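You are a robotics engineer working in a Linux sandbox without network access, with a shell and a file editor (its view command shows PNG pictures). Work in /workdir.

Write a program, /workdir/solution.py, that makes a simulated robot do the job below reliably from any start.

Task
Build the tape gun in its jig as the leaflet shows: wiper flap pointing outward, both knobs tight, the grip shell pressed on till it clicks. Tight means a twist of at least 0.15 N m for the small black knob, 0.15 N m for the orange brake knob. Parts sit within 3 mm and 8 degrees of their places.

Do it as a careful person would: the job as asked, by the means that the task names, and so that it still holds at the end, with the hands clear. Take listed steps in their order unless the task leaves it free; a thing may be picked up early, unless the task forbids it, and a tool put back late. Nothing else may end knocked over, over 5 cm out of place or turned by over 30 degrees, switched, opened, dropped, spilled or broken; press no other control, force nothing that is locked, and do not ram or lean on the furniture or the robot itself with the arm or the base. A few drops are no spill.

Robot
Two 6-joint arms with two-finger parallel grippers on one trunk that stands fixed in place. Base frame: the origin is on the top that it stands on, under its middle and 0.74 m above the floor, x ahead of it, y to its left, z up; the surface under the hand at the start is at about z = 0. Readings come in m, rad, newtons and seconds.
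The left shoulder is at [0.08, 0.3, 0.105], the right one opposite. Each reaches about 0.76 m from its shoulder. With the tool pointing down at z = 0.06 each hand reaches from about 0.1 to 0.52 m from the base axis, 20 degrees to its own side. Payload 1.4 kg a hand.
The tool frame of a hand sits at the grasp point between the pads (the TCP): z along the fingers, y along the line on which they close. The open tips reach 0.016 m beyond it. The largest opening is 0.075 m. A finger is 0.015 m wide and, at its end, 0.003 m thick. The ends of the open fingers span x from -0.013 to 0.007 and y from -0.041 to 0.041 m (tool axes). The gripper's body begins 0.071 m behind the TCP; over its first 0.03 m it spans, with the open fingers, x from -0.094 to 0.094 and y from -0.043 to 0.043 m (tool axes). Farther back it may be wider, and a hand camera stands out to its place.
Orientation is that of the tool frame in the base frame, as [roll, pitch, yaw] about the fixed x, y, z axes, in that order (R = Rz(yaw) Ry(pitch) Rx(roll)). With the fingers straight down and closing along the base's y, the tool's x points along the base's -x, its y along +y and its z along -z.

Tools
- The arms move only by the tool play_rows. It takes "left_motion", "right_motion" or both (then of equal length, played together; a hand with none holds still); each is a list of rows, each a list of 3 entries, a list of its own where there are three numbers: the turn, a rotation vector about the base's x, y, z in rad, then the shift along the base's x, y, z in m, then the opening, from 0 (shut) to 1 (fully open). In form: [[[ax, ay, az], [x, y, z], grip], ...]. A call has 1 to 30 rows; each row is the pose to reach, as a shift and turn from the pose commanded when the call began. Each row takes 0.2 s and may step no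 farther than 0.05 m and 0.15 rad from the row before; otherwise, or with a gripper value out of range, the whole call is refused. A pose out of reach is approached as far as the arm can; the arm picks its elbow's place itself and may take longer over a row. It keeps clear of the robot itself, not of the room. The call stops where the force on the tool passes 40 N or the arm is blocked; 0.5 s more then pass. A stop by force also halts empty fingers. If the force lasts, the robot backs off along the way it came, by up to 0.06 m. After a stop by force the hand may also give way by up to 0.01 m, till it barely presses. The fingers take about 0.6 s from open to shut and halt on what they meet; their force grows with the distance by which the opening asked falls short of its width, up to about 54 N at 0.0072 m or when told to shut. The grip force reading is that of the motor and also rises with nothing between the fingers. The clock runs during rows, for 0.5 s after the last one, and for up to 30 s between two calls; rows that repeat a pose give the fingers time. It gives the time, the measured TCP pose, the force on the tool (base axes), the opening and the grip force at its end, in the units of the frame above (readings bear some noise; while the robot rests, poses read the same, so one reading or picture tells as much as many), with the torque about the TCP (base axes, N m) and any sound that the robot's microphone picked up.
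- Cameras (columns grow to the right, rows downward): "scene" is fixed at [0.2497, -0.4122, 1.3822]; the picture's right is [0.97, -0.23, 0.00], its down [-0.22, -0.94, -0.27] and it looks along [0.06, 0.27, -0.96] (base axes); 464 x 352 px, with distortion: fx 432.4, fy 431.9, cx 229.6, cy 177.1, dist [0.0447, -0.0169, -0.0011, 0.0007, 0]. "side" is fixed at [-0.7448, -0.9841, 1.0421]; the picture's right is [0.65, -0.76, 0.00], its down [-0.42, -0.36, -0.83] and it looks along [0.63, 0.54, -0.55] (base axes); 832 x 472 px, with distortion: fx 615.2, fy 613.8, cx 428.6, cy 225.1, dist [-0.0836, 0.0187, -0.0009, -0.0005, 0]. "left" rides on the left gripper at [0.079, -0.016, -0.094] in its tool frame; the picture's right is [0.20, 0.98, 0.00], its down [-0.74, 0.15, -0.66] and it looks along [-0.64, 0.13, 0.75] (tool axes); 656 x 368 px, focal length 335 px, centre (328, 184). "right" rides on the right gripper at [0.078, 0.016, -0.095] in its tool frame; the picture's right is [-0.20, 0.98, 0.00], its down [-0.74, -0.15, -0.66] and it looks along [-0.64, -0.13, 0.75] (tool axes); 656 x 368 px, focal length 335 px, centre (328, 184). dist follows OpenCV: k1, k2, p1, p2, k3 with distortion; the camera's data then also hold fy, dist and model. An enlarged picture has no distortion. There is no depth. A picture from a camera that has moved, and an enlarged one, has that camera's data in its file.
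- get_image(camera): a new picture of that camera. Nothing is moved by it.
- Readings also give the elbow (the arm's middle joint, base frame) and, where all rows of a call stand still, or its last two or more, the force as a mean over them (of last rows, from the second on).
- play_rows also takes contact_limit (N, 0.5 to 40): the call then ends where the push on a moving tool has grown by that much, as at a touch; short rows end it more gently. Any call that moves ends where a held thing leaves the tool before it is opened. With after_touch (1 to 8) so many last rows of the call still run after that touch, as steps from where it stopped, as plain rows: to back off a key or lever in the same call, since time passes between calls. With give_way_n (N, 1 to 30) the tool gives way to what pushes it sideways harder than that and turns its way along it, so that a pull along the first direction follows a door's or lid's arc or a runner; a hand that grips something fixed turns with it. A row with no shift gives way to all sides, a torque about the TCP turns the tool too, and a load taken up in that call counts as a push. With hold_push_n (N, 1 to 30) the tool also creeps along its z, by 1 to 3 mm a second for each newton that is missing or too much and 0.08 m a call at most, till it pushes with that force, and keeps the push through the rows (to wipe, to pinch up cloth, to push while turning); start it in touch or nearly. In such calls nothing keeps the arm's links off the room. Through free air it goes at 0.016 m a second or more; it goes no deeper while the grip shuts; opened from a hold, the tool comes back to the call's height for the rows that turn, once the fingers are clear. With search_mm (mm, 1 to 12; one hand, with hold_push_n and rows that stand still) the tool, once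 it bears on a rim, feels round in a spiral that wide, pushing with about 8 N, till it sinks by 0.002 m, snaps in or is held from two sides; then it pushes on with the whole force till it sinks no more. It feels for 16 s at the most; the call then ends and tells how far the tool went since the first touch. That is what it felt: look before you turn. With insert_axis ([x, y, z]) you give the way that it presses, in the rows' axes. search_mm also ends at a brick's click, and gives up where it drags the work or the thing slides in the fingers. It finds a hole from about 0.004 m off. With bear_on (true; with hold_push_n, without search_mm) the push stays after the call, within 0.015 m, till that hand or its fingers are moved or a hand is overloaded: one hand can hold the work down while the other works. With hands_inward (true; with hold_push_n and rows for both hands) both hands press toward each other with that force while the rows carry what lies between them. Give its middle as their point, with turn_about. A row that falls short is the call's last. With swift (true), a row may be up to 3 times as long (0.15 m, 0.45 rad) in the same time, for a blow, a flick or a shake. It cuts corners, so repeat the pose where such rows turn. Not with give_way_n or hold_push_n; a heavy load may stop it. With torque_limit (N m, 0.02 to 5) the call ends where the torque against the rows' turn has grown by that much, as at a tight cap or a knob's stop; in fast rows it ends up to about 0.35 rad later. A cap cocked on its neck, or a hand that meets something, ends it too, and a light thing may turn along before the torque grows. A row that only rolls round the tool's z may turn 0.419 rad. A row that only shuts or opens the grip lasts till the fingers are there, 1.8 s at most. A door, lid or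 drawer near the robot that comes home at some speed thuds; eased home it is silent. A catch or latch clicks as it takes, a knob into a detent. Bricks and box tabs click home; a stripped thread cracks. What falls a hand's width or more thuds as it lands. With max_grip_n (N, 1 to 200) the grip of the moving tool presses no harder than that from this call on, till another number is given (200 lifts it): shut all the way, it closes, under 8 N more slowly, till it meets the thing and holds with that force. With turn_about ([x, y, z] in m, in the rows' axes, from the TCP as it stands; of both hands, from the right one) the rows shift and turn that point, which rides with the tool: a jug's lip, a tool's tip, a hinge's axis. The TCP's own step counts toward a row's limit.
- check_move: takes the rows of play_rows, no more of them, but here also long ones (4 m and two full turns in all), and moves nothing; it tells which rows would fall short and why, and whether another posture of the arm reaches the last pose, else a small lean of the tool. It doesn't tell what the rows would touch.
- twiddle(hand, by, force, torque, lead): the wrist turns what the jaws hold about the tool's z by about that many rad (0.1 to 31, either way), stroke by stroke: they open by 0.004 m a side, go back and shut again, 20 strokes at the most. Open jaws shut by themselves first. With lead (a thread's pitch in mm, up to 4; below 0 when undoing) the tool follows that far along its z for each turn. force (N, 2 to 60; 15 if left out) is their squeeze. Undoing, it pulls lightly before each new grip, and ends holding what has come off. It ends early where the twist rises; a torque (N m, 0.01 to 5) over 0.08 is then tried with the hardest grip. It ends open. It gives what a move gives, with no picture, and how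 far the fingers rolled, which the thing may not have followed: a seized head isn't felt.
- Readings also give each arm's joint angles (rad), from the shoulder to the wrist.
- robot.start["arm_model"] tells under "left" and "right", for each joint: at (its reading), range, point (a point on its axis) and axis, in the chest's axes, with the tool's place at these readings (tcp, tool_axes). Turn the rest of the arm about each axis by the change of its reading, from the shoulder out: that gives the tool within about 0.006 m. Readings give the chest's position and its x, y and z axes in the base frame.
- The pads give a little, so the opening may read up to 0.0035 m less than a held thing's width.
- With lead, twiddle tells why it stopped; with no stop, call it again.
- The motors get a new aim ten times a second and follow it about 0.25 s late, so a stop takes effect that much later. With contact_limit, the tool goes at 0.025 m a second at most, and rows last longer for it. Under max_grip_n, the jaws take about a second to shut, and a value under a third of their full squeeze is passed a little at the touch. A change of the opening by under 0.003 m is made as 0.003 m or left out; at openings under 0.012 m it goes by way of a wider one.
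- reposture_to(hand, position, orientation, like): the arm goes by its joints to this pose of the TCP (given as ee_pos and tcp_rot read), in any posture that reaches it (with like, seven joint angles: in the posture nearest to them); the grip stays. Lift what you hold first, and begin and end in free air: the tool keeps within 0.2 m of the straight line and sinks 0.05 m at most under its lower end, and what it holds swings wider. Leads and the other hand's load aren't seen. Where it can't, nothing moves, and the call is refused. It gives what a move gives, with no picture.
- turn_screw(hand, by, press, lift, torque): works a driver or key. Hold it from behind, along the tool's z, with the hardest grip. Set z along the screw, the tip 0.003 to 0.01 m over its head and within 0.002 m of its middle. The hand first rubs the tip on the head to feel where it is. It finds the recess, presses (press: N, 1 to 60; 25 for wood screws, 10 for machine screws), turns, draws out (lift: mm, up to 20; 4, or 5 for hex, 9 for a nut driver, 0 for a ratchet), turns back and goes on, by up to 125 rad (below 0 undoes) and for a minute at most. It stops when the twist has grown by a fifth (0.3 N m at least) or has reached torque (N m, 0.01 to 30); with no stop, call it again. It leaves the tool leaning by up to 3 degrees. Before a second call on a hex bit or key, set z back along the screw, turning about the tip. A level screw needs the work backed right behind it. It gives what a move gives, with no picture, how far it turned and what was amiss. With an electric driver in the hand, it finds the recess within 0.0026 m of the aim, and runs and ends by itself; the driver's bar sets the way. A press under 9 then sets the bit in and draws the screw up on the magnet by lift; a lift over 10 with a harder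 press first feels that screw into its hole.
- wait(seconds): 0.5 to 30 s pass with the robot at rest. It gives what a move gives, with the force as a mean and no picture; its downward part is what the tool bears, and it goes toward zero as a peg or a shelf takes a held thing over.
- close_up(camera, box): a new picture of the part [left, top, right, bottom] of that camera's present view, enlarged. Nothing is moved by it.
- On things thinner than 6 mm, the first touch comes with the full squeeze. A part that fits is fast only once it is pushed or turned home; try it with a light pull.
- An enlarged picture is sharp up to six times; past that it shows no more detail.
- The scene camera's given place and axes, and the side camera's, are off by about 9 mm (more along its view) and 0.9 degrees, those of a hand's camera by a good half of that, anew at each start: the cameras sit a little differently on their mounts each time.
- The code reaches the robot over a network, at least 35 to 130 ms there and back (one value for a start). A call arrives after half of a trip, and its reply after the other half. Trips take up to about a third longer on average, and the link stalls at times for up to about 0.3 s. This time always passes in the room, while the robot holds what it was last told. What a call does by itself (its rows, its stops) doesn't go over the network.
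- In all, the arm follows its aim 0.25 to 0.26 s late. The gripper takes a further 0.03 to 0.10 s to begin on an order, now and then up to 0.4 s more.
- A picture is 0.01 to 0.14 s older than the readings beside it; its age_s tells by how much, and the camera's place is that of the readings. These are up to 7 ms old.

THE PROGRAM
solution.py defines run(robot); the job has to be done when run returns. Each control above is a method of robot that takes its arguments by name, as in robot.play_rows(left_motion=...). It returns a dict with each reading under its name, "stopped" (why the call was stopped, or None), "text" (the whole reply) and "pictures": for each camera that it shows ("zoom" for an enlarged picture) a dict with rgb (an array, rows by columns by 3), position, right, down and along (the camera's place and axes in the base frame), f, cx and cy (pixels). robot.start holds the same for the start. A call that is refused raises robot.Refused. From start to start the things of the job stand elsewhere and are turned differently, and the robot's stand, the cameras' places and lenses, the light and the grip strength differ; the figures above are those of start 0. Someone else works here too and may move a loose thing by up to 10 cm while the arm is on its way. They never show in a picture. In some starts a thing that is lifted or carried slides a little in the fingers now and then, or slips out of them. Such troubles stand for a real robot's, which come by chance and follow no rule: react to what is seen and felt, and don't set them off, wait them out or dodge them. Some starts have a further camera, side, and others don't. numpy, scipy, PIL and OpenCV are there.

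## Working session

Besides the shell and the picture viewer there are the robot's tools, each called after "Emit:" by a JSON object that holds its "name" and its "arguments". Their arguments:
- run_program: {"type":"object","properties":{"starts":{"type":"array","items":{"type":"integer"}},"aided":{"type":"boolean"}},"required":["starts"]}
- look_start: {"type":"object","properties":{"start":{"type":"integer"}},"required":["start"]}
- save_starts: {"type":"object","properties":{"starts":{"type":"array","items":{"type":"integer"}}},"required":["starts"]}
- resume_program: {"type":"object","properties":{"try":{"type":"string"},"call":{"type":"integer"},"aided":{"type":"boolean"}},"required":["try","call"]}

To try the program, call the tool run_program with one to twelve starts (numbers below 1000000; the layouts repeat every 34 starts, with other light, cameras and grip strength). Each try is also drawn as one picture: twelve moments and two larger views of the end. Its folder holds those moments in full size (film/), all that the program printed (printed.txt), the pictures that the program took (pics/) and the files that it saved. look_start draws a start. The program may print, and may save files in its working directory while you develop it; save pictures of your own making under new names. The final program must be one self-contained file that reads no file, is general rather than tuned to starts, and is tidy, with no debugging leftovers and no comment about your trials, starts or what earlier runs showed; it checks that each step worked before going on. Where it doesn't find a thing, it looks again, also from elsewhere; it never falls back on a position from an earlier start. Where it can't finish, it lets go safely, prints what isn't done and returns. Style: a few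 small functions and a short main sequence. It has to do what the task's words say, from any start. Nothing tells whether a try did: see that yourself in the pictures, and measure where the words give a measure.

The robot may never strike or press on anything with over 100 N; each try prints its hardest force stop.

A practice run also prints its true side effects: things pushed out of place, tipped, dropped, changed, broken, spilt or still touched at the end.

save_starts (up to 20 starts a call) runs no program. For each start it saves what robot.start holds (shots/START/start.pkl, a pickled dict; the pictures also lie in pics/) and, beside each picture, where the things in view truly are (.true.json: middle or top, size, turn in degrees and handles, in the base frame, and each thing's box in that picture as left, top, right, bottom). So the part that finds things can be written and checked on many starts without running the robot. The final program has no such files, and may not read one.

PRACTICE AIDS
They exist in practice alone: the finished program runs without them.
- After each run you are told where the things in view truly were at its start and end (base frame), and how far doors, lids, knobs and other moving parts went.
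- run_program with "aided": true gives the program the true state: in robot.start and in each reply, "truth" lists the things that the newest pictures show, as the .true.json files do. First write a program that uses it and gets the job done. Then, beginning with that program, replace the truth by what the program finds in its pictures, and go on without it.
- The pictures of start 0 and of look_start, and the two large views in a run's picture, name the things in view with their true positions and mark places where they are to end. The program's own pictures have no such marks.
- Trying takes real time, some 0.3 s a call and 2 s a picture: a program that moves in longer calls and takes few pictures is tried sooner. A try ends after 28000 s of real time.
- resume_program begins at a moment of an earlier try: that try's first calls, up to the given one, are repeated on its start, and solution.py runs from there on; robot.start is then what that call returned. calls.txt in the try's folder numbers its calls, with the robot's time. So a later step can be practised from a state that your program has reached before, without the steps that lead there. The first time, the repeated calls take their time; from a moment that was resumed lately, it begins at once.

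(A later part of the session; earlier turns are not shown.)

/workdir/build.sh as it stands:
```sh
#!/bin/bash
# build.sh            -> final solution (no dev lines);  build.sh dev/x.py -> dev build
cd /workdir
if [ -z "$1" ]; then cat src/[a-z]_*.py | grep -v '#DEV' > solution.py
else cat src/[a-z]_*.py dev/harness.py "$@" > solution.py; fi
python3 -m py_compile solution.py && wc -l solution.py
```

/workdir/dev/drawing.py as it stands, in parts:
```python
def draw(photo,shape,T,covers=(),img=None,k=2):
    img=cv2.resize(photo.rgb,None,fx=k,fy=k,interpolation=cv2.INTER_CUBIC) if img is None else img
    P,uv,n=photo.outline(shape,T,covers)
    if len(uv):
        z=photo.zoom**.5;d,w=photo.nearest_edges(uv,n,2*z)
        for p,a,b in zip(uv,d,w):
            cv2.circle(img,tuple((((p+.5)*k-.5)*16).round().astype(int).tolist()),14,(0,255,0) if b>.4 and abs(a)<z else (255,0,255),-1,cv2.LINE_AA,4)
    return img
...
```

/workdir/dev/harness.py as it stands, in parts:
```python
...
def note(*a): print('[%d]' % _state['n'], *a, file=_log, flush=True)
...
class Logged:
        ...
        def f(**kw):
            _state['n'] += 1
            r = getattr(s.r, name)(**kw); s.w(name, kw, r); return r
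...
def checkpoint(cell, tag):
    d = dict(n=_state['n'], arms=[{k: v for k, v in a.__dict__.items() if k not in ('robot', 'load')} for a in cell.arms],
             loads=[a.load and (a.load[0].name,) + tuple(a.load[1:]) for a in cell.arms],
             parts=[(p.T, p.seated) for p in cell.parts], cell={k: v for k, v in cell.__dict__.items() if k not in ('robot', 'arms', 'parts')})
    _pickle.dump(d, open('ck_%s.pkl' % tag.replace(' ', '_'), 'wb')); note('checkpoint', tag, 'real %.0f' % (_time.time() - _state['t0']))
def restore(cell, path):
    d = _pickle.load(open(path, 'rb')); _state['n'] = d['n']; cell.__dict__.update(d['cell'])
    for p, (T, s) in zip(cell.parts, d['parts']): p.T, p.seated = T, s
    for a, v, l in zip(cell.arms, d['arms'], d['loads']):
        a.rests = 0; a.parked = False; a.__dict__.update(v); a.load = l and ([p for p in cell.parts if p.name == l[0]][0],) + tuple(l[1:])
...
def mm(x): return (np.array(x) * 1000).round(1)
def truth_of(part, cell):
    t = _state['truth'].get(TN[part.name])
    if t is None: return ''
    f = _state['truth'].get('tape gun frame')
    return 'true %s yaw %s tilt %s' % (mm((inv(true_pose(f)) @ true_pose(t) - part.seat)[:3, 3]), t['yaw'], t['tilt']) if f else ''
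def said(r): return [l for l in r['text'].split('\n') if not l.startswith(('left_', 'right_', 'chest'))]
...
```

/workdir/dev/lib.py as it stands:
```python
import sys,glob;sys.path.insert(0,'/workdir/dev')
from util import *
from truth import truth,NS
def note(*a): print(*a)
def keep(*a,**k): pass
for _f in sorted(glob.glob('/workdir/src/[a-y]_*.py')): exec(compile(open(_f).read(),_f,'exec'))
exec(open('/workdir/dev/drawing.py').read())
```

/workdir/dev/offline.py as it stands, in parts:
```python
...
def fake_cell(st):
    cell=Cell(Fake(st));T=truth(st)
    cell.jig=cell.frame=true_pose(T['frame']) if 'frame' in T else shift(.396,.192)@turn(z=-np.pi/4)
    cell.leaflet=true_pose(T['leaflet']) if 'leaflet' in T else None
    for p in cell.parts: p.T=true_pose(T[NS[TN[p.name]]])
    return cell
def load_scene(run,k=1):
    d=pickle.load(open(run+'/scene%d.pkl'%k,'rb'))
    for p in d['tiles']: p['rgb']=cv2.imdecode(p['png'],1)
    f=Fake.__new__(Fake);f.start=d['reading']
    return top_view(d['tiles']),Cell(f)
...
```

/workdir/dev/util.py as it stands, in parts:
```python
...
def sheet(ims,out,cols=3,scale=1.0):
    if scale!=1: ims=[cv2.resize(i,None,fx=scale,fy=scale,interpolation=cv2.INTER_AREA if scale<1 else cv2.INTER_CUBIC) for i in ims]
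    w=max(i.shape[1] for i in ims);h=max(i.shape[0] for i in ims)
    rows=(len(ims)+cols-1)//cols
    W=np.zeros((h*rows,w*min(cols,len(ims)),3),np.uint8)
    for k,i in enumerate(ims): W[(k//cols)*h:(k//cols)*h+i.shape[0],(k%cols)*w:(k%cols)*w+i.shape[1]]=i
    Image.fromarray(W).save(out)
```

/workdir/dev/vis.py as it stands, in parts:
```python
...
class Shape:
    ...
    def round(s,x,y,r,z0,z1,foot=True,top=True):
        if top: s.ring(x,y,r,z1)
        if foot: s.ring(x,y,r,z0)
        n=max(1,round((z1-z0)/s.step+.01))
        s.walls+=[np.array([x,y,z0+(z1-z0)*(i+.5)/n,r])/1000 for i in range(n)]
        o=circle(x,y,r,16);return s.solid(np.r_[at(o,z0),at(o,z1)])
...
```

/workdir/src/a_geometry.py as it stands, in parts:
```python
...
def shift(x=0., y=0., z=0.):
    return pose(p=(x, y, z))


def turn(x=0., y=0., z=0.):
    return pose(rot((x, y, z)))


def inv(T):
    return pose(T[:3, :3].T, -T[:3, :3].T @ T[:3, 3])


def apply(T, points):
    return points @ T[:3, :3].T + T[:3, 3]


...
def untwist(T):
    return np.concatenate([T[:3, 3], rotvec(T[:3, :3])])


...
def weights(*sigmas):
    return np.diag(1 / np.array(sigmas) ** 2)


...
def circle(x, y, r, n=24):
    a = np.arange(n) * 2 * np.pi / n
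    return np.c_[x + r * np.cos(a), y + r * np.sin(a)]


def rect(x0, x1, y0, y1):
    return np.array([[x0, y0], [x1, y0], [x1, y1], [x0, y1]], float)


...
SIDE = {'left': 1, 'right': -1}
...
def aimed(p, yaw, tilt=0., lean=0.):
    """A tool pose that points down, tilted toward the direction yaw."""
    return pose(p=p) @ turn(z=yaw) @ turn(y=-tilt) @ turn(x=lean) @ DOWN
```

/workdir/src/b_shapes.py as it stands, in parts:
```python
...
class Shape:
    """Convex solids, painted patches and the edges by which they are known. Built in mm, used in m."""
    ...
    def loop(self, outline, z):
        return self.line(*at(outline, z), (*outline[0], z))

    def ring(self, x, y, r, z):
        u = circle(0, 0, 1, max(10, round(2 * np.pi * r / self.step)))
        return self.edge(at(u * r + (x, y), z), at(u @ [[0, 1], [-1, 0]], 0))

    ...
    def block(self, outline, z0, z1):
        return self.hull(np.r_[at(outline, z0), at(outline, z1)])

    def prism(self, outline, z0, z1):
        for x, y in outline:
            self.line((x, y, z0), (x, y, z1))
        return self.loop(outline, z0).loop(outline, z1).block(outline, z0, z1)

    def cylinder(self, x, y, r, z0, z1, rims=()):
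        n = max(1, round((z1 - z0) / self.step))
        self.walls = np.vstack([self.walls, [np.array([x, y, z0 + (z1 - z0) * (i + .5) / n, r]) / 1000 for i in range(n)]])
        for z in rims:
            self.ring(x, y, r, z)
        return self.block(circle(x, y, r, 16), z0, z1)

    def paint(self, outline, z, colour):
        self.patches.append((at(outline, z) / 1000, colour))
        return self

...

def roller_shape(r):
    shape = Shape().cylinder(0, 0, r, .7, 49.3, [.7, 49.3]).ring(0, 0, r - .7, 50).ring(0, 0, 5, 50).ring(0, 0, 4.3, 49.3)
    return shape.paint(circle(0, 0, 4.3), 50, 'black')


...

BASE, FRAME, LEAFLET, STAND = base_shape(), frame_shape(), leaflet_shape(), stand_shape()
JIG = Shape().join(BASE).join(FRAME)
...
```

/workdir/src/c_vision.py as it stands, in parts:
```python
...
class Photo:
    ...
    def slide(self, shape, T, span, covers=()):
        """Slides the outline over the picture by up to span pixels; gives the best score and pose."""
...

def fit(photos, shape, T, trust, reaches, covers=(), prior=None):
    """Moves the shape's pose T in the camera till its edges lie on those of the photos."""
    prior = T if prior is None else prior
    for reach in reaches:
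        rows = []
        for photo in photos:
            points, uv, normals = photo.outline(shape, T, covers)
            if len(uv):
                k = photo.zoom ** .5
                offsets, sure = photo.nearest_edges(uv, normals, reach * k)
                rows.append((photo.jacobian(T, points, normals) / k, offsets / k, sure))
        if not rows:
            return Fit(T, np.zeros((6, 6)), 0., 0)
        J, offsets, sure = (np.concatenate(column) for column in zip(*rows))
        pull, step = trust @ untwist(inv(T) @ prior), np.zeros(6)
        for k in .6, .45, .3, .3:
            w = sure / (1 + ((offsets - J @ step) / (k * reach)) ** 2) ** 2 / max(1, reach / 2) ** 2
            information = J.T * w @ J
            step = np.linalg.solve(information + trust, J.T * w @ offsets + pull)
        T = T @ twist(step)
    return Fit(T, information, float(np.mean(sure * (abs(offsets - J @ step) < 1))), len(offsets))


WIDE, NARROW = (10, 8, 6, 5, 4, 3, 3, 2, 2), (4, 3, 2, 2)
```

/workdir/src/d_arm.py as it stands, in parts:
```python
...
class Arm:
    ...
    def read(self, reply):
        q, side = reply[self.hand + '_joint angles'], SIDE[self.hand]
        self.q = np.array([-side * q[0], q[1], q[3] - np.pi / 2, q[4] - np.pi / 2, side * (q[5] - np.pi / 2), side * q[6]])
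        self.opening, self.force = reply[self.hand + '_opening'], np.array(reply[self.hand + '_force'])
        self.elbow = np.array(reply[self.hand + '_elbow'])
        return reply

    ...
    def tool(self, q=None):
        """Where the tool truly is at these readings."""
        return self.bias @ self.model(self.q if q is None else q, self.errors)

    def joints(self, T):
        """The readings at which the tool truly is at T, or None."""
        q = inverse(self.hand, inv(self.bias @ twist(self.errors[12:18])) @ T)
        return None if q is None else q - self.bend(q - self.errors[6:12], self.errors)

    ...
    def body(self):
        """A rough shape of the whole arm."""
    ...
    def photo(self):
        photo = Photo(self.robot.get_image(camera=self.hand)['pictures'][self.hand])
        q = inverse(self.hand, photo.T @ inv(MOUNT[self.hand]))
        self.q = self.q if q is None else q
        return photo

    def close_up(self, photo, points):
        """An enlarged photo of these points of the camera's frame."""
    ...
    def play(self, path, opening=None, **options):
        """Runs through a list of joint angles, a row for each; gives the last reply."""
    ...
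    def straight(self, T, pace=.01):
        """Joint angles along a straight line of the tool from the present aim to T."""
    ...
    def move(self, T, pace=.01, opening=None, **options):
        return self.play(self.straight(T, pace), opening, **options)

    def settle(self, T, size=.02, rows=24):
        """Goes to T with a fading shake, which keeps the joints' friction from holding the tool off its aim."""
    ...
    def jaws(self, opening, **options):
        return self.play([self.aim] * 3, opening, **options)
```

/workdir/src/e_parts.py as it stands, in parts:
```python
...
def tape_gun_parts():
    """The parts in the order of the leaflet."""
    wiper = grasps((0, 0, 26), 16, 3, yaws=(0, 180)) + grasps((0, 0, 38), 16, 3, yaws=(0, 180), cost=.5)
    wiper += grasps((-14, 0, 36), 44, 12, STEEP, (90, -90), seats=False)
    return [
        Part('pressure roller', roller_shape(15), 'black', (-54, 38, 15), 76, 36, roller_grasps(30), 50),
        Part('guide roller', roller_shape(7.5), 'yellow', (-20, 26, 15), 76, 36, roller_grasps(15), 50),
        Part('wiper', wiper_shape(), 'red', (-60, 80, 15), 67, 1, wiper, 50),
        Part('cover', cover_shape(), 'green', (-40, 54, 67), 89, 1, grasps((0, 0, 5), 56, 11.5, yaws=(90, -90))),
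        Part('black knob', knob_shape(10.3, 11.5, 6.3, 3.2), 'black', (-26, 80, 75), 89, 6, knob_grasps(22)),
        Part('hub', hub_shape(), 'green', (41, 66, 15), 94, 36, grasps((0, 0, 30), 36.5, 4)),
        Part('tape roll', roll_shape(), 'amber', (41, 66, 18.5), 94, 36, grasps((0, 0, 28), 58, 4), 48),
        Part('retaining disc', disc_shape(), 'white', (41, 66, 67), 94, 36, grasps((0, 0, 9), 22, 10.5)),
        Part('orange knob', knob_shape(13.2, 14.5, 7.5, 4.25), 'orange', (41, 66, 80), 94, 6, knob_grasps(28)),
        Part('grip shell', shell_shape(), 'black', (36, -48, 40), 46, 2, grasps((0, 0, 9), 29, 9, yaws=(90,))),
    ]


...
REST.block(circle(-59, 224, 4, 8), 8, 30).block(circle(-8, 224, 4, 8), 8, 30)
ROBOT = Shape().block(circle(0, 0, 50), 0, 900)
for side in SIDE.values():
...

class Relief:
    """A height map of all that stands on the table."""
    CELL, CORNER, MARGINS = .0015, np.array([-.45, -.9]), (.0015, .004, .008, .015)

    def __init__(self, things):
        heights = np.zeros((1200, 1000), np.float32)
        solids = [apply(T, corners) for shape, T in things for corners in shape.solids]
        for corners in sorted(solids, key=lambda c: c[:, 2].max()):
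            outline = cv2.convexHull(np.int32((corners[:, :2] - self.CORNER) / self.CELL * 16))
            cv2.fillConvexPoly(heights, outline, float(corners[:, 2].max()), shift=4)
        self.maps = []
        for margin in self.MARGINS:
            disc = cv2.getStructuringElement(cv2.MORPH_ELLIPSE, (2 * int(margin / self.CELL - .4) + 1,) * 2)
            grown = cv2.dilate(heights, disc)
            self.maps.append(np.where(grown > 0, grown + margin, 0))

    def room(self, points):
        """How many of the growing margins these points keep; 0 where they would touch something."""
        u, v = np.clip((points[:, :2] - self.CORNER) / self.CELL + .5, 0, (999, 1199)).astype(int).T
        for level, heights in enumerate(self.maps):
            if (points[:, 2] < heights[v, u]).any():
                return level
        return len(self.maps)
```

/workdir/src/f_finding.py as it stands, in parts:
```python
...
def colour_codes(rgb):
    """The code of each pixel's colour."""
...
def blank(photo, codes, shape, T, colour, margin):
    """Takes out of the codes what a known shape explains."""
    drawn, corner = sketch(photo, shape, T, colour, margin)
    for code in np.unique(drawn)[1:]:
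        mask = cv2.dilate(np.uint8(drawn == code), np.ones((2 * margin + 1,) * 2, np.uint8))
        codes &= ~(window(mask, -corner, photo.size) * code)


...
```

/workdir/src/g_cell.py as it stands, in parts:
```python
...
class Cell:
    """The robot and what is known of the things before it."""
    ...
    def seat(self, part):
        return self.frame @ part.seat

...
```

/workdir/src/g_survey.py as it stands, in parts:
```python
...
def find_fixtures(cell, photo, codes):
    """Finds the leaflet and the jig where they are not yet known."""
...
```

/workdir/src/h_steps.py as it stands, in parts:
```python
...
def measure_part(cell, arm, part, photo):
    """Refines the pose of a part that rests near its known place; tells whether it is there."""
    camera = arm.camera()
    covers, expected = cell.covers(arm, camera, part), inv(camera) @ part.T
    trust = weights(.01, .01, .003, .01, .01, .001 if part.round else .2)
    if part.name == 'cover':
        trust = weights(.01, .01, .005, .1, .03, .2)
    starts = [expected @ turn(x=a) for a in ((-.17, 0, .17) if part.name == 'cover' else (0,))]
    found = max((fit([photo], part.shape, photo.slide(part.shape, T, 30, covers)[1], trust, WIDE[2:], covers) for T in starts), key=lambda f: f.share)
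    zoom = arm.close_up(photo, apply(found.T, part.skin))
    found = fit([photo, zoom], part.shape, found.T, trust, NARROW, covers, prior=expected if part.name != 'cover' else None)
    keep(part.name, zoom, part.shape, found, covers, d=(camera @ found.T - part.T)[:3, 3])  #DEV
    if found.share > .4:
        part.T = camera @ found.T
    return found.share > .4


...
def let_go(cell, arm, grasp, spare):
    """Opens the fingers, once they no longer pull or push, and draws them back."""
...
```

View /workdir/start0/pics/000_scene.png

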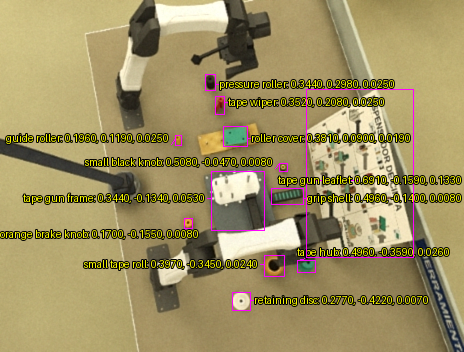

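```bash
cd /workdir && python3 - <<'E'
import sys;sys.path.insert(0,'dev');from edit import *
cut('src/b_shapes.py','def roller_shape','BASE, FRAME, LEAFLET','''def roller_shape(r, chamfer):
    shape = Shape().cylinder(0, 0, r, chamfer, 50 - chamfer, [chamfer, 50 - chamfer]).ring(0, 0, 4.5 - chamfer / 2, 50 - chamfer)
    return (shape.ring(0, 0, r - chamfer, 50) if chamfer else shape).paint(circle(0, 0, 4.3), 50, 'black')


def wiper_shape():
    shape = Shape().prism(rect(-7.9, 7.9, -7.9, 7.9), 0, 50).prism(rect(-35.6, -7.9, -1.1, 1.1), 0, 50)
    return shape.loop(rect(-3.7, 3.7, -3.7, 3.7), 50).loop(rect(-3.7, 3.7, -3.7, 3.7), 0)


def cover_shape():
    shape = Shape().prism(rect(-28, 28, -38, 38), .3, 7.9)
    for x, y, r in (14, 26, 3.6), (20, -28, 3.06), (-14, -16, 3.06):
        shape.ring(x, y, r, 7.9).paint(circle(x, y, r), 8, 'black')
    return shape


def hub_shape():
    shape = Shape().cylinder(0, 0, 27, .5, 2.6, [1, 2.5]).cylinder(0, 0, 18.2, 2.6, 50.6, [50.6])
    return shape.ring(0, 0, 16.9, 52).ring(0, 0, 4.47, 50.6).paint(circle(0, 0, 4.5), 52, 'black')


def roll_shape():
    shape = Shape().cylinder(0, 0, 29, .2, 47.5, [.2, 47.5]).ring(0, 0, 18.85, 48).ring(0, 0, 21.24, 48)
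    return shape.paint(circle(0, 0, 21.2), 48, 'any')


def disc_shape():
    shape = Shape().cylinder(0, 0, 26, .3, 2.4, [2.3]).cylinder(0, 0, 10.96, 2.4, 12.3, [12.3])
    return shape.ring(0, 0, 10.26, 13).ring(0, 0, 4.47, 12.4).paint(circle(0, 0, 4.5), 13, 'any')


def knob_shape(r, brass, bore):
    lobes = circle(0, 0, r, 48) * (1 + .05 * np.cos(np.arange(48) * np.pi / 4))[:, None]
    shape = Shape().loop(lobes, 5.8).loop(lobes, 14.85).loop(lobes * .925, 16).ring(0, 0, brass, 16).ring(0, 0, bore, 15.2)
    shape.block(circle(0, 0, r * .95, 12), 5.8, 15).block(circle(0, 0, brass, 12), 0, 5.8)
    return shape.paint(circle(0, 0, brass), 16, 'brass').paint(circle(0, 0, bore + .4), 16, 'any')


def shell_shape():
    shape = Shape().loop(rect(-14.6, 14.6, -49.9, 49.9), .3).loop(rect(-14.8, 14.8, -49.7, 49.7), 13.3)
    shape.block(rect(-14.7, 14.7, -49.8, 49.8), 0, 13.5).block(rect(-12, 12, -47, 47), 13, 15.5)
    for y in range(-36, 37, 12):
        shape.loop(rect(-10, 10, y - 2, y + 2), 16.1).paint(rect(-10, 10, y - 2, y + 2), 16, 'green')
    return shape


''')
sub('src/e_parts.py','roller_shape(15)','roller_shape(15, 0)')
sub('src/e_parts.py','roller_shape(7.5)','roller_shape(7.5, .7)')
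sub('src/e_parts.py','knob_shape(10.3, 11.5, 6.3, 3.2)','knob_shape(11.45, 6.73, 3.34)')
sub('src/e_parts.py','knob_shape(13.2, 14.5, 7.5, 4.25)','knob_shape(14.31, 7.87, 4.36)')
cut('src/e_parts.py','ROBOT = Shape','class Relief','''ROBOT = Shape().block(circle(0, 0, 55), 0, 60).block(circle(0, 0, 50), 0, 125)
for level in range(100, 600, 25):
    ROBOT.block(circle(36 - .36 * level, 0, 22, 12), level, level + 25)
for side in SIDE.values():
    ROBOT.block(circle(60, 300 * side, 60), 0, 170).block(rect(20, 100, 300 * side - 105, 300 * side + 105), 0, 12)


''')
cut('src/h_steps.py','    trust = weights(.01, .01, .003, .01, .01, .001','    zoom = arm.close_up(photo, apply(found.T','''    trust = weights(.01, .01, .003, .01, .01, .001 if part.round else .2)
    starts = [expected @ turn(z=a) for a in ((0, .26, .52, .78) if 'knob' in part.name else (0,))]
    if part.name == 'cover':
        trust, starts = weights(.01, .01, .005, .1, .03, .2), [expected @ turn(x=a) for a in (-.17, 0, .17)]
    found = max((fit([photo], part.shape, photo.slide(part.shape, T, 30, covers)[1], trust, WIDE[2:], covers) for T in starts), key=lambda f: f.share)
''')
sub('src/h_steps.py',"prior=expected if part.name != 'cover' else None)","prior=None)")
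E
./build.sh dev/x4.py
```

```text
1343 solution.py
```

Emit:
{"name": "resume_program", "arguments": {"try": "022_start10", "call": 375, "aided": true}}

```text
start 10: the program ran to its end; ended at 1279 s after 150 calls; force stops 0; side effects: gun shell is still touched; picture: runs/027_start10/film.png
truly, at the start (base frame, m): pressure roller middle [0.463, 0.324, 0.025], turned -163.0 degrees; guide roller middle [0.126, 0.015, 0.025], turned 43.0 degrees; tape wiper middle [0.453, 0.156, 0.025], turned -135.0 degrees; roller cover middle [0.329, 0.194, 0.019], turned -91.0 degrees; tape hub middle [0.432, 0.045, 0.026], turned 23.0 degrees; small tape roll middle [0.429, -0.188, 0.024], turned -99.0 degrees; retaining disc middle [0.21, -0.217, 0.007], turned 167.0 degrees; small black knob middle [0.128, 0.061, 0.008], turned 51.0 degrees; orange brake knob middle [0.467, -0.258, 0.008], turned -146.0 degrees; grip shell middle [0.467, -0.371, 0.008], turned 141.0 degrees; tape gun frame middle [0.294, -0.034, 0.053], turned 0.0 degrees; tape gun leaflet middle [0.629, -0.045, 0.133], turned -93.0 degrees
truly, at the end (base frame, m): pressure roller middle [0.239, 0.004, 0.04], turned 161.0 degrees; guide roller middle [0.274, -0.008, 0.04], turned 74.0 degrees; tape wiper middle [0.221, 0.047, 0.04], turned 0.0 degrees; roller cover middle [0.253, 0.02, 0.071], turned 0.0 degrees; small tape roll middle [0.336, 0.033, 0.042], turned -75.0 degrees; retaining disc middle [0.335, 0.032, 0.073], turned -148.0 degrees; small black knob middle [0.268, 0.046, 0.083], turned -159.0 degrees; orange brake knob middle [0.335, 0.032, 0.088], turned -101.0 degrees; grip shell middle [0.33, -0.083, 0.049], turned -180.0 degrees; tape gun frame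 middle [0.294, -0.034, 0.053], turned 0.0 degrees; tape gun leaflet middle [0.629, -0.045, 0.133], turned -93.0 degrees
```

```bash
cd /workdir && cut -c1-190 runs/027_start10/log.txt
```

```text
[375] orange knob right 0.6657346696090918 False
[379]    fit 1 orange knob share 0.80 n 650 d [ 1.3 -2.8  0.8]
[381]    pre [ 0.3  0.1 -1.1  1.5 -3.9 -1.5]
[382]    at [-0.9  1.1 -4.2  1.8 -7.3  2.8] [-0.2  1.1 -0.9]
[383]    settled [ 0.2  1.1 -0.9 -1.5  1.   0.7] [-0.6 -0.3 -0.3]
[384]    shut 28.0 56.8 [ 0.3  1.4 -1.  -3.2  2.1  0.7] [-1.   0.1 -0.1]
[388]    fit 2 held share 0.76 n 550 d [-1.2  0.9  0.2 -1.9 -4.3 -1.9]
[388]    fit 3 jig share 0.79 n 131 d [ 0.  -0.   0.3]
[388]    off [-1.3 -1.1] tool [-0.7 -0.3 -7.3  0.4 -4.9  5.9] true [-2.  0. 25.] yaw -91.0 tilt 0
[391]    fit 4 held share 0.74 n 546 d [ 0.  -0.  -0.   2.5 -1.8 -0.6]
[391]    fit 5 jig share 0.74 n 143 d [-0.3 -0.1 -0.1]
[391]    off [-0.2 -1.5] tool [ 1.5 -1.1  1.9  3.6  2.6  1.8] true [-1. -1. 15.] yaw -90.0 tilt 1
[394]    fit 6 held share 0.73 n 548 d [-0.  -0.   0.  -0.9  0.8 -0.1]
[394]    fit 7 jig share 0.77 n 140 d [-0.4  0.3 -0.2]
[394]    off [-1.2  0.5] tool [ 0.5  1.  -0.9 -2.9  2.1 -3.3] true [-2.  1. 18.] yaw -90.0 tilt 1
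[397]    fit 8 held share 0.75 n 548 d [ 0.  -0.  -0.1  1.9 -2.8  0.6]
[397]    fit 9 jig share 0.81 n 134 d [ 0.6 -0.3  0.5]
[397]    off [-0.4 -0.9] tool [ 0.2 -0.5 -2.   2.5 -0.2 -1. ] true [-1.  0. 19.] yaw -90.0 tilt 1
[399]    in [-2.6  0.4 -7.1  1.5 -7.7  0.5] 7.5 [-0.4 -2.9 -1.2]
[403] true [0. 1. 7.] yaw -90.0 tilt 0
[403] checkpoint oknob on real 74
[403] left 25 [ 0.3866  0.317  -0.866 ]
[409]    jig not seen 0.9062056404848366 18
[415]    stroke 2.88 27.7 [0.2, 0.24, 0.04] [-0.9 -0.5  0.8] [ 0.7 -0.8  1.6 -7.1  6.1 -4.8]
[417] 0 true [0. 0. 7.] yaw 104.0 tilt 0
[421]    stroke 2.88 28.0 [0.1, 0.25, 0.05] [-1.7  0.4  0.1] [ 1.6 -0.   0.3 -9.6  3.1 -7.1]
[423] 1 true [0. 0. 6.] yaw -60.0 tilt 0
[427]    stroke 2.88 27.7 [-0.13, -0.12, 0.06] [-3.7  2.1 -0.4] [ 2.1 -0.9  2.7  5.8 10.2  6.7]
[429] 2 true [0. 0. 5.] yaw 134.0 tilt 0
[433]    stroke 2.88 28.0 [0.16, 0.21, -0.04] [-1.2 -1.   0.1] [ 1.1 -0.7  0.9 -5.4 10.1 -3.8]
[435] 3 true [0. 0. 5.] yaw -31.0 tilt 0
[439]    stroke 2.88 27.7 [-0.02, -0.23, 0.05] [-5.7  2.3  0.2] [ 1.1 -0.2  1.  -2.9 10.2 -5.3]
[441] 4 true [0. 0. 4.] yaw 164.0 tilt 0
[445]    stroke 2.88 28.0 [-0.03, 0.0, 0.05] [-3.2  1.1 -0.6] [ 1.3 -0.3 -0.  -2.5 12.2  0.3]
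[447] 5 true [0. 0. 4.] yaw 0.0 tilt 0
[451]    stroke 2.88 27.7 [-0.01, -0.1, 0.11] [ 1.2 -1.3 -0.2] [ 1.3  0.3 -0.9 -2.6 10.2  0.1]
[453] 6 true [0. 0. 3.] yaw -166.0 tilt 0
[457]    stroke 2.88 28.0 [-0.09, -0.11, 0.06] [-2.  -0.5 -3.6] [ 1.9  0.2  0.6  1.8 13.2 -2.2]
[459] 7 true [0. 0. 3.] yaw 28.0 tilt 0
[463]    stroke 2.88 27.7 [0.12, 0.31, 0.0] [0.4 0.  0.5] [-0.4 -0.5  0.7 -5.   1.1 -7.1]
[465] 8 true [0. 0. 2.] yaw -136.0 tilt 0
[469]    stroke 2.88 28.0 [-0.02, -0.18, 0.07] [-1.7  0.9 -0.1] [ 1.6 -1.   2.7  6.7 12.3 -1.6]
[471] 9 true [0. 0. 1.] yaw 58.0 tilt 0
[475]    stroke 2.88 27.7 [-0.19, -0.16, 0.04] [-4.5  2.5 -1.2] [ 1.1  0.1  0.1  7.9 10.2  3.3]
[477] 10 true [0. 0. 1.] yaw -108.0 tilt 0
[481]    stroke 2.88 28.0 [-0.03, -0.23, 0.03] [-4.9  2.7 -0.2] [ 1.1 -0.2  0.9  4.1 10.2  0.7]
[483] 11 true [ 0.  0. -0.] yaw 87.0 tilt 0
[487]    stroke 2.88 27.7 [0.02, -0.18, 0.06] [ 0.8 -1.7 -0.8] [ 1.9  0.5  1.4 -0.   6.2 -3.4]
[489] 12 true [ 0.  0. -0.] yaw -78.0 tilt 0
[493]    stopped: stopped in row 4 (left hand): the torque grew by the amount asked; the commanded pose is now the measured one
[493]    stroke 0.36 28.0 [-0.04, -0.09, 0.0] [-1.   0.5 -0.1] [ 0.   0.4  1.2 13.2 -7.3 24.6]
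[495] 13 true [ 0.  0. -0.] yaw -100.0 tilt 0
[499]    stopped: stopped in row 3 (left hand): the torque grew by the amount asked; the commanded pose is now the measured one
[499]    stroke 0.00 27.7 [0.02, 0.0, -0.03] [-0.7  0.5  0.4] [-1.   0.8  0.2  9.6  2.3 13.6]
[501] 14 true [ 0.  0. -0.] yaw -101.0 tilt 0
[502] checkpoint oknob real 540
[502] grip shell right 1.0181426976869343 False
[508]    fit 10 grip shell share 0.93 n 1355 d [-1.1 -2.   2.5]
[510]    pre [-0.1  0.8  0.8 -0.1 -5.1  0. ]
[511]    at [-0.5 -1.2 -1.7  6.  -3.3  0. ] [-0.2 -0.3  0.7]
[512]    settled [-1.1 -1.2  0.8  3.9  0.6 -3. ] [1.6 0.9 0.6]
[513]    shut 29.1 56.9 [-1.1 -1.1  0.8  3.9  0.6 -2. ] [ 1.5 -0.2  0.5]
[517]    fit 11 held share 0.67 n 1158 d [ 0.4 -0.7 -2.2 -1.6 18.4  6.5]
[517]    fit 12 jig share 0.77 n 149 d [-0.4  0.2 -1.1]
[517]    off [-0.  -1.9] tool [ 1.5 -0.1 -7.6 -3.7 19.3 10.5] true [ 1. -1. 15.] yaw 180.0 tilt 0
[520]    fit 13 held share 0.78 n 1148 d [ -1.7  -0.8   2.1  -1.1 -25.2  -5.5]
[520]    fit 14 jig share 0.74 n 155 d [-0.4  0.2  0.1]
[520]    off [-1.   1.5] tool [ -1.1   0.9   2.6  -3.9 -23.8  -6. ] true [-1.  1.  7.] yaw -180.0 tilt 1
[523]    fit 15 held share 0.81 n 1150 d [ 0.2  0.1 -0.3 -1.   4.2  2.2]
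[523]    fit 16 jig share 0.79 n 158 d [-0.1  0.3 -0.1]
[523]    off [-0.7 -0.5] tool [ 0.5  0.7 -0.1 -0.5  2.3  1.4] true [-1. -1. 10.] yaw 180.0 tilt 1
[523] checkpoint hover shell real 590
[524]    in [-0.6 -0.6 -1.4  8.8 -9.4  0.1] 1.4 [ 1.1 -0.1  3.5]
[525] true [ 0. -1.  1.] yaw -180.0 tilt 1
[525] checkpoint shell on real 605
```

View /workdir/runs/027_start10/film.png

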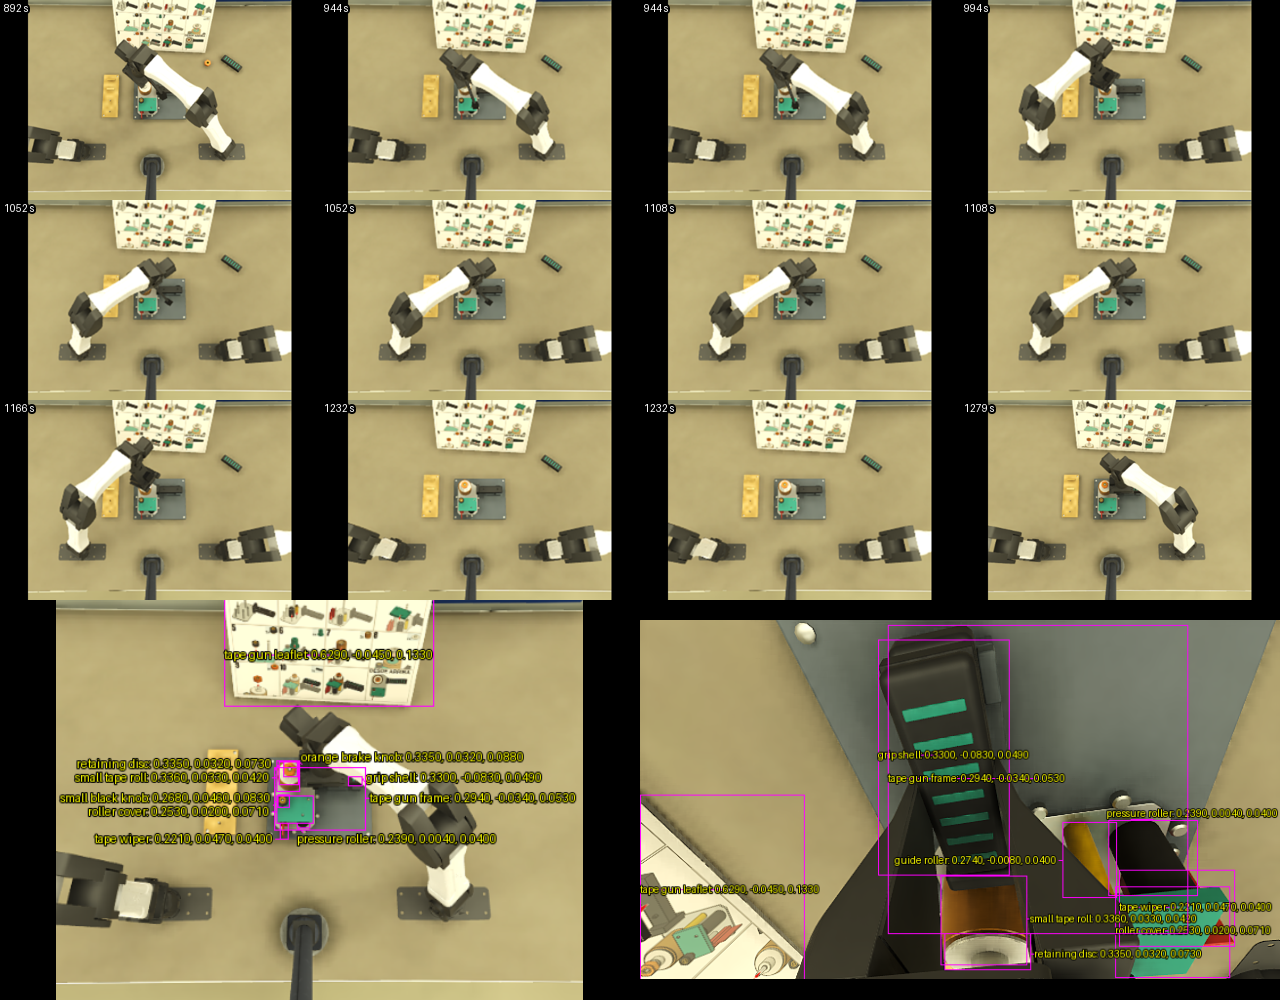

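```bash
cd /workdir && cat > dev/x7.py <<'E'
def run(robot):
    robot=Logged(robot);cell=Cell(robot);restore(cell,'/workdir/runs/027_start10/ck_shell_on.pkl')
    part=cell.parts[9];arm=cell.arms[1]
    grasp=part.holds[2]
    let_go(cell,arm,grasp,.005);arm.photo();note(truth_of(part,cell))
    arm.jaws(0,max_grip_n=20)
    T0=arm.tool();yaw=np.arctan2(-T0[1,0],-T0[0,0])
    T=aimed(apply(cell.seat(part),np.array([0,0,.017])),yaw)@shift(z=-.015)
    arm.settle(shift(z=.008)@T)
    checkpoint(cell,'press')
    for d in range(0,60,4):
        r=arm.play(arm.straight(shift(z=-d/1000)@T,.002)+[arm.joints(shift(z=-d/1000)@T)]*2)
        note(d,mm(untwist(inv(T)@arm.tool())),arm.force,said(r),{k:v for k,v in r.items() if not k.startswith(('left','right','chest','text','truth'))})
        if r['stopped'] or 'click' in r['text']: break
    arm.move(shift(z=.03)@T);arm.photo();note(truth_of(part,cell))
E
./build.sh dev/x7.py
```

```text
1337 solution.py
```

Emit:
{"name": "resume_program", "arguments": {"try": "027_start10", "call": 525, "aided": true}}

```text
start 10: the program ran to its end; ended at 1319 s after 23 calls; force stops 0; side effects: none; picture: runs/028_start10/film.png
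truly, at the start (base frame, m): pressure roller middle [0.463, 0.324, 0.025], turned -163.0 degrees; guide roller middle [0.126, 0.015, 0.025], turned 43.0 degrees; tape wiper middle [0.453, 0.156, 0.025], turned -135.0 degrees; roller cover middle [0.329, 0.194, 0.019], turned -91.0 degrees; tape hub middle [0.432, 0.045, 0.026], turned 23.0 degrees; small tape roll middle [0.429, -0.188, 0.024], turned -99.0 degrees; retaining disc middle [0.21, -0.217, 0.007], turned 167.0 degrees; small black knob middle [0.128, 0.061, 0.008], turned 51.0 degrees; orange brake knob middle [0.467, -0.258, 0.008], turned -146.0 degrees; grip shell middle [0.467, -0.371, 0.008], turned 141.0 degrees; tape gun frame middle [0.294, -0.034, 0.053], turned 0.0 degrees; tape gun leaflet middle [0.629, -0.045, 0.133], turned -93.0 degrees
truly, at the end (base frame, m): pressure roller middle [0.24, 0.004, 0.04], turned 161.0 degrees; guide roller middle [0.274, -0.009, 0.04], turned 74.0 degrees; tape wiper middle [0.221, 0.046, 0.04], turned 0.0 degrees; roller cover middle [0.254, 0.02, 0.071], turned 0.0 degrees; small tape roll middle [0.336, 0.033, 0.042], turned -75.0 degrees; retaining disc middle [0.335, 0.032, 0.073], turned -147.0 degrees; small black knob middle [0.268, 0.046, 0.083], turned -158.0 degrees; orange brake knob middle [0.335, 0.032, 0.088], turned -101.0 degrees; grip shell middle [0.33, -0.082, 0.048], turned -179.0 degrees; tape gun frame middle [0.294, -0.034, 0.053], turned 0.0 degrees; tape gun leaflet middle [0.629, -0.045, 0.133], turned -93.0 degrees
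```

```bash
cd /workdir && cut -c1-420 runs/028_start10/log.txt; cat runs/028_start10/printed.txt
```

```text
[529] true [0. 0. 1.] yaw -179.0 tilt 0
[531] checkpoint press real 655
[532] 0 [-0.2  0.9 -1.7 -2.   1.8 -3.9] [0.5 1.1 0.6] ['time_s: 1297.0', "right joints allow a turn about the tool's z of: [2.967, -1.222]"] {'stopped': None, 'time_s': 1297.0, 'pictures': {}}
[533] 4 [-0.4 -0.3 -0.3  3.7 -3.7 -2. ] [1.1 0.9 4.4] ['time_s: 1298.3', "right joints allow a turn about the tool's z of: [2.967, -1.222]"] {'stopped': None, 'time_s': 1298.3, 'pictures': {}}
[534] 8 [-0.   0.1  0.1  2.3 -2.3 -1.9] [2.3 0.9 6.9] ['time_s: 1299.7', "right joints allow a turn about the tool's z of: [2.967, -1.222]"] {'stopped': None, 'time_s': 1299.7, 'pictures': {}}
[535] 12 [-0.4 -0.3 -0.4  7.9 -2.1 -4. ] [2.8 1.8 7.7] ['time_s: 1301.1', "right joints allow a turn about the tool's z of: [2.967, -1.222]"] {'stopped': None, 'time_s': 1301.1, 'pictures': {}}
[536] 16 [  0.1   0.2   0.1  18.  -11.6  -4.1] [-0.2  0.7  8.8] ['time_s: 1302.5', "right joints allow a turn about the tool's z of: [2.967, -1.222]"] {'stopped': None, 'time_s': 1302.5, 'pictures': {}}
[537] 20 [  0.4   0.1   0.5  19.4 -10.2  -2.1] [-0.2  2.5 10.5] ['time_s: 1303.9', "right joints allow a turn about the tool's z of: [2.967, -1.222]"] {'stopped': None, 'time_s': 1303.9, 'pictures': {}}
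[538] 24 [ -0.1   0.3   0.5  25.8 -14.9  -4.2] [ 1.6  1.2 12.4] ['time_s: 1305.3', "right joints allow a turn about the tool's z of: [2.967, -1.222]"] {'stopped': None, 'time_s': 1305.3, 'pictures': {}}
[539] 28 [-0.1  1.   1.7 33.3 -9.8 -2.1] [ 0.9  2.1 13.5] ['time_s: 1307.2', "right joints allow a turn about the tool's z of: [2.967, -1.222]", 'heard: snap'] {'stopped': None, 'time_s': 1307.2, 'heard': 'snap', 'pictures': {}}
[540] 32 [ -0.    1.1   2.3  34.8 -11.2  -2.1] [ 0.1  1.2 14.6] ['time_s: 1308.5', "right joints allow a turn about the tool's z of: [2.967, -1.222]"] {'stopped': None, 'time_s': 1308.5, 'pictures': {}}
[541] 36 [ -0.    1.1   2.3  34.8 -11.2  -2.1] [-0.4  2.  17.6] ['time_s: 1309.9', "right joints allow a turn about the tool's z of: [2.967, -1.222]"] {'stopped': None, 'time_s': 1309.9, 'pictures': {}}
[542] 40 [  0.1   1.3   2.4  43.9 -14.5  -2. ] [-0.8  2.6 17.7] ['time_s: 1311.3', "right joints allow a turn about the tool's z of: [2.967, -1.222]"] {'stopped': None, 'time_s': 1311.3, 'pictures': {}}
[543] 44 [ -0.3   1.7   2.8  46.7 -13.1  -4. ] [-0.6  1.2 21.3] ['time_s: 1312.7', "right joints allow a turn about the tool's z of: [2.967, -1.222]"] {'stopped': None, 'time_s': 1312.7, 'pictures': {}}
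[544] 48 [  0.1   1.6   3.1  55.1 -11.6  -3.8] [-1.6  1.6 22.8] ['time_s: 1314.1', "right joints allow a turn about the tool's z of: [2.967, -1.222]"] {'stopped': None, 'time_s': 1314.1, 'pictures': {}}
[545] 52 [ -0.7   1.7   3.   61.4 -13.7  -4.7] [-3.4  1.3 24.9] ['time_s: 1315.5', "right joints allow a turn about the tool's z of: [2.967, -1.222]"] {'stopped': None, 'time_s': 1315.5, 'pictures': {}}
[546] 56 [ -0.2   1.6   3.   63.5 -12.9  -4.7] [-3.9  0.9 25.7] ['time_s: 1316.9', "right joints allow a turn about the tool's z of: [2.967, -1.222]"] {'stopped': None, 'time_s': 1316.9, 'pictures': {}}
[548] true [0. 0. 0.] yaw -179.0 tilt 0
```

```bash
cd /workdir && python3 - <<'E'
exec(open('/workdir/dev/offline.py').read())
ims=[]
for st in (2,3,12,18,33,13):
    s=pickle.load(open(f'shots/{st}/start.pkl','rb'))
    ims.append(cv2.resize(s['pictures']['scene']['rgb'],(464,352)))
    print(st,s['pictures']['scene']['rgb'].shape,np.round(s['pictures']['scene']['position'],2),s['left_ee_pos'],s['right_ee_pos'],'side' in s['pictures'])
sheet(ims,'view/a.png',3)
E
```

```text
2 (352, 464, 3) [-0.03 -0.34  1.46] [0.3974, 0.2962, 0.1183] [0.161, -0.5421, 0.1243] True
3 (352, 464, 3) [-0.04  0.26  1.35] [0.397, 0.2966, 0.1124] [0.1727, -0.5359, 0.1193] True
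12 (352, 464, 3) [0.09 0.3  1.12] [0.2103, 0.621, 0.1083] [0.398, -0.2965, 0.119] True
18 (352, 464, 3) [0.02 0.1  1.11] [0.189, 0.63, 0.1111] [0.399, -0.2964, 0.1191] True
33 (352, 464, 3) [ 0.02 -0.06  1.1 ] [0.3933, 0.2964, 0.1136] [0.188, -0.6302, 0.1185] True
13 (352, 464, 3) [0.03 0.09 1.  ] [0.3979, 0.2968, 0.1123] [0.3993, -0.2963, 0.1187] True
```

View /workdir/view/a.png

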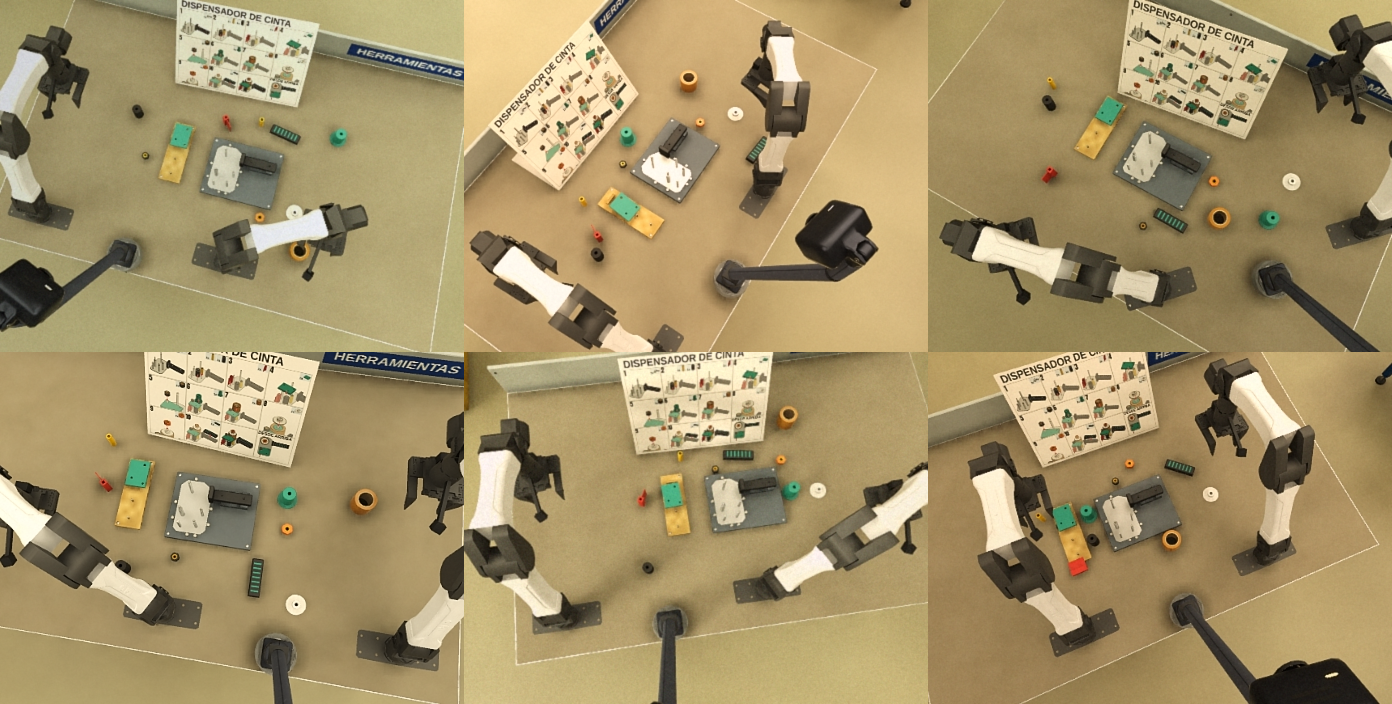

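```bash
cd /workdir && python3 - <<'E'
exec(open('/workdir/dev/offline.py').read())
import time
pal={0:(120,100,70),1:(200,170,100),2:(255,255,0),4:(255,128,0),8:(255,0,0),16:(0,200,100),32:(255,255,255),64:(128,128,140),128:(0,0,0)}
lut=np.zeros((256,3),np.uint8)
for k,v in pal.items(): lut[k]=v
ims=[]
for st in (35,47,52,62):
    ph,cell=load_scene(f'runs/025_start{st}');t=time.time();codes=colour_codes(ph.rgb);print(time.time()-t)
    for a in cell.arms: blank(ph,codes,a.body(),np.eye(4),'neutral',12)
    blank(ph,codes,ROBOT,np.eye(4),'neutral',20)
    find_fixtures(cell,ph,codes);print(time.time()-t)
    tr=fake_cell(st)
    f=lambda A,B: None if A is None or B is None else (untwist(inv(A)@B)[[0,1,5]]*1000).round()
    print(st,f(tr.jig,cell.jig),f(None if tr.leaflet is None else inv(tr.jig)@tr.leaflet,None if cell.jig is None or cell.leaflet is None else inv(cell.jig)@cell.leaflet))
    img=lut[codes].copy()
    if cell.leaflet is not None: draw(ph,LEAFLET,inv(ph.T)@cell.leaflet,img=img,k=1)
    ims.append(img)
sheet(ims,'view/a.png',2,.45)
for st in range(34):
    tr=fake_cell(st)
    if tr.leaflet is not None: print(st,(untwist(inv(tr.jig)@tr.leaflet)[[0,1,5]]*1000).round(),end=' ')
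E
```

```text
0.13170385360717773
leaflet 0.53
jig 0.94
4.7846269607543945
35 [-1. 10. -8.] None
0.13080358505249023
leaflet 0.69
jig 0.85
6.438706874847412Traceback (most recent call last):
  File "<stdin>", line 12, in <module>
  File "<string>", line 5, in fake_cell
  File "<string>", line 3, in __init__
FileNotFoundError: [Errno 2] No such file or directory: '/workdir/shots/47/start.pkl'
```

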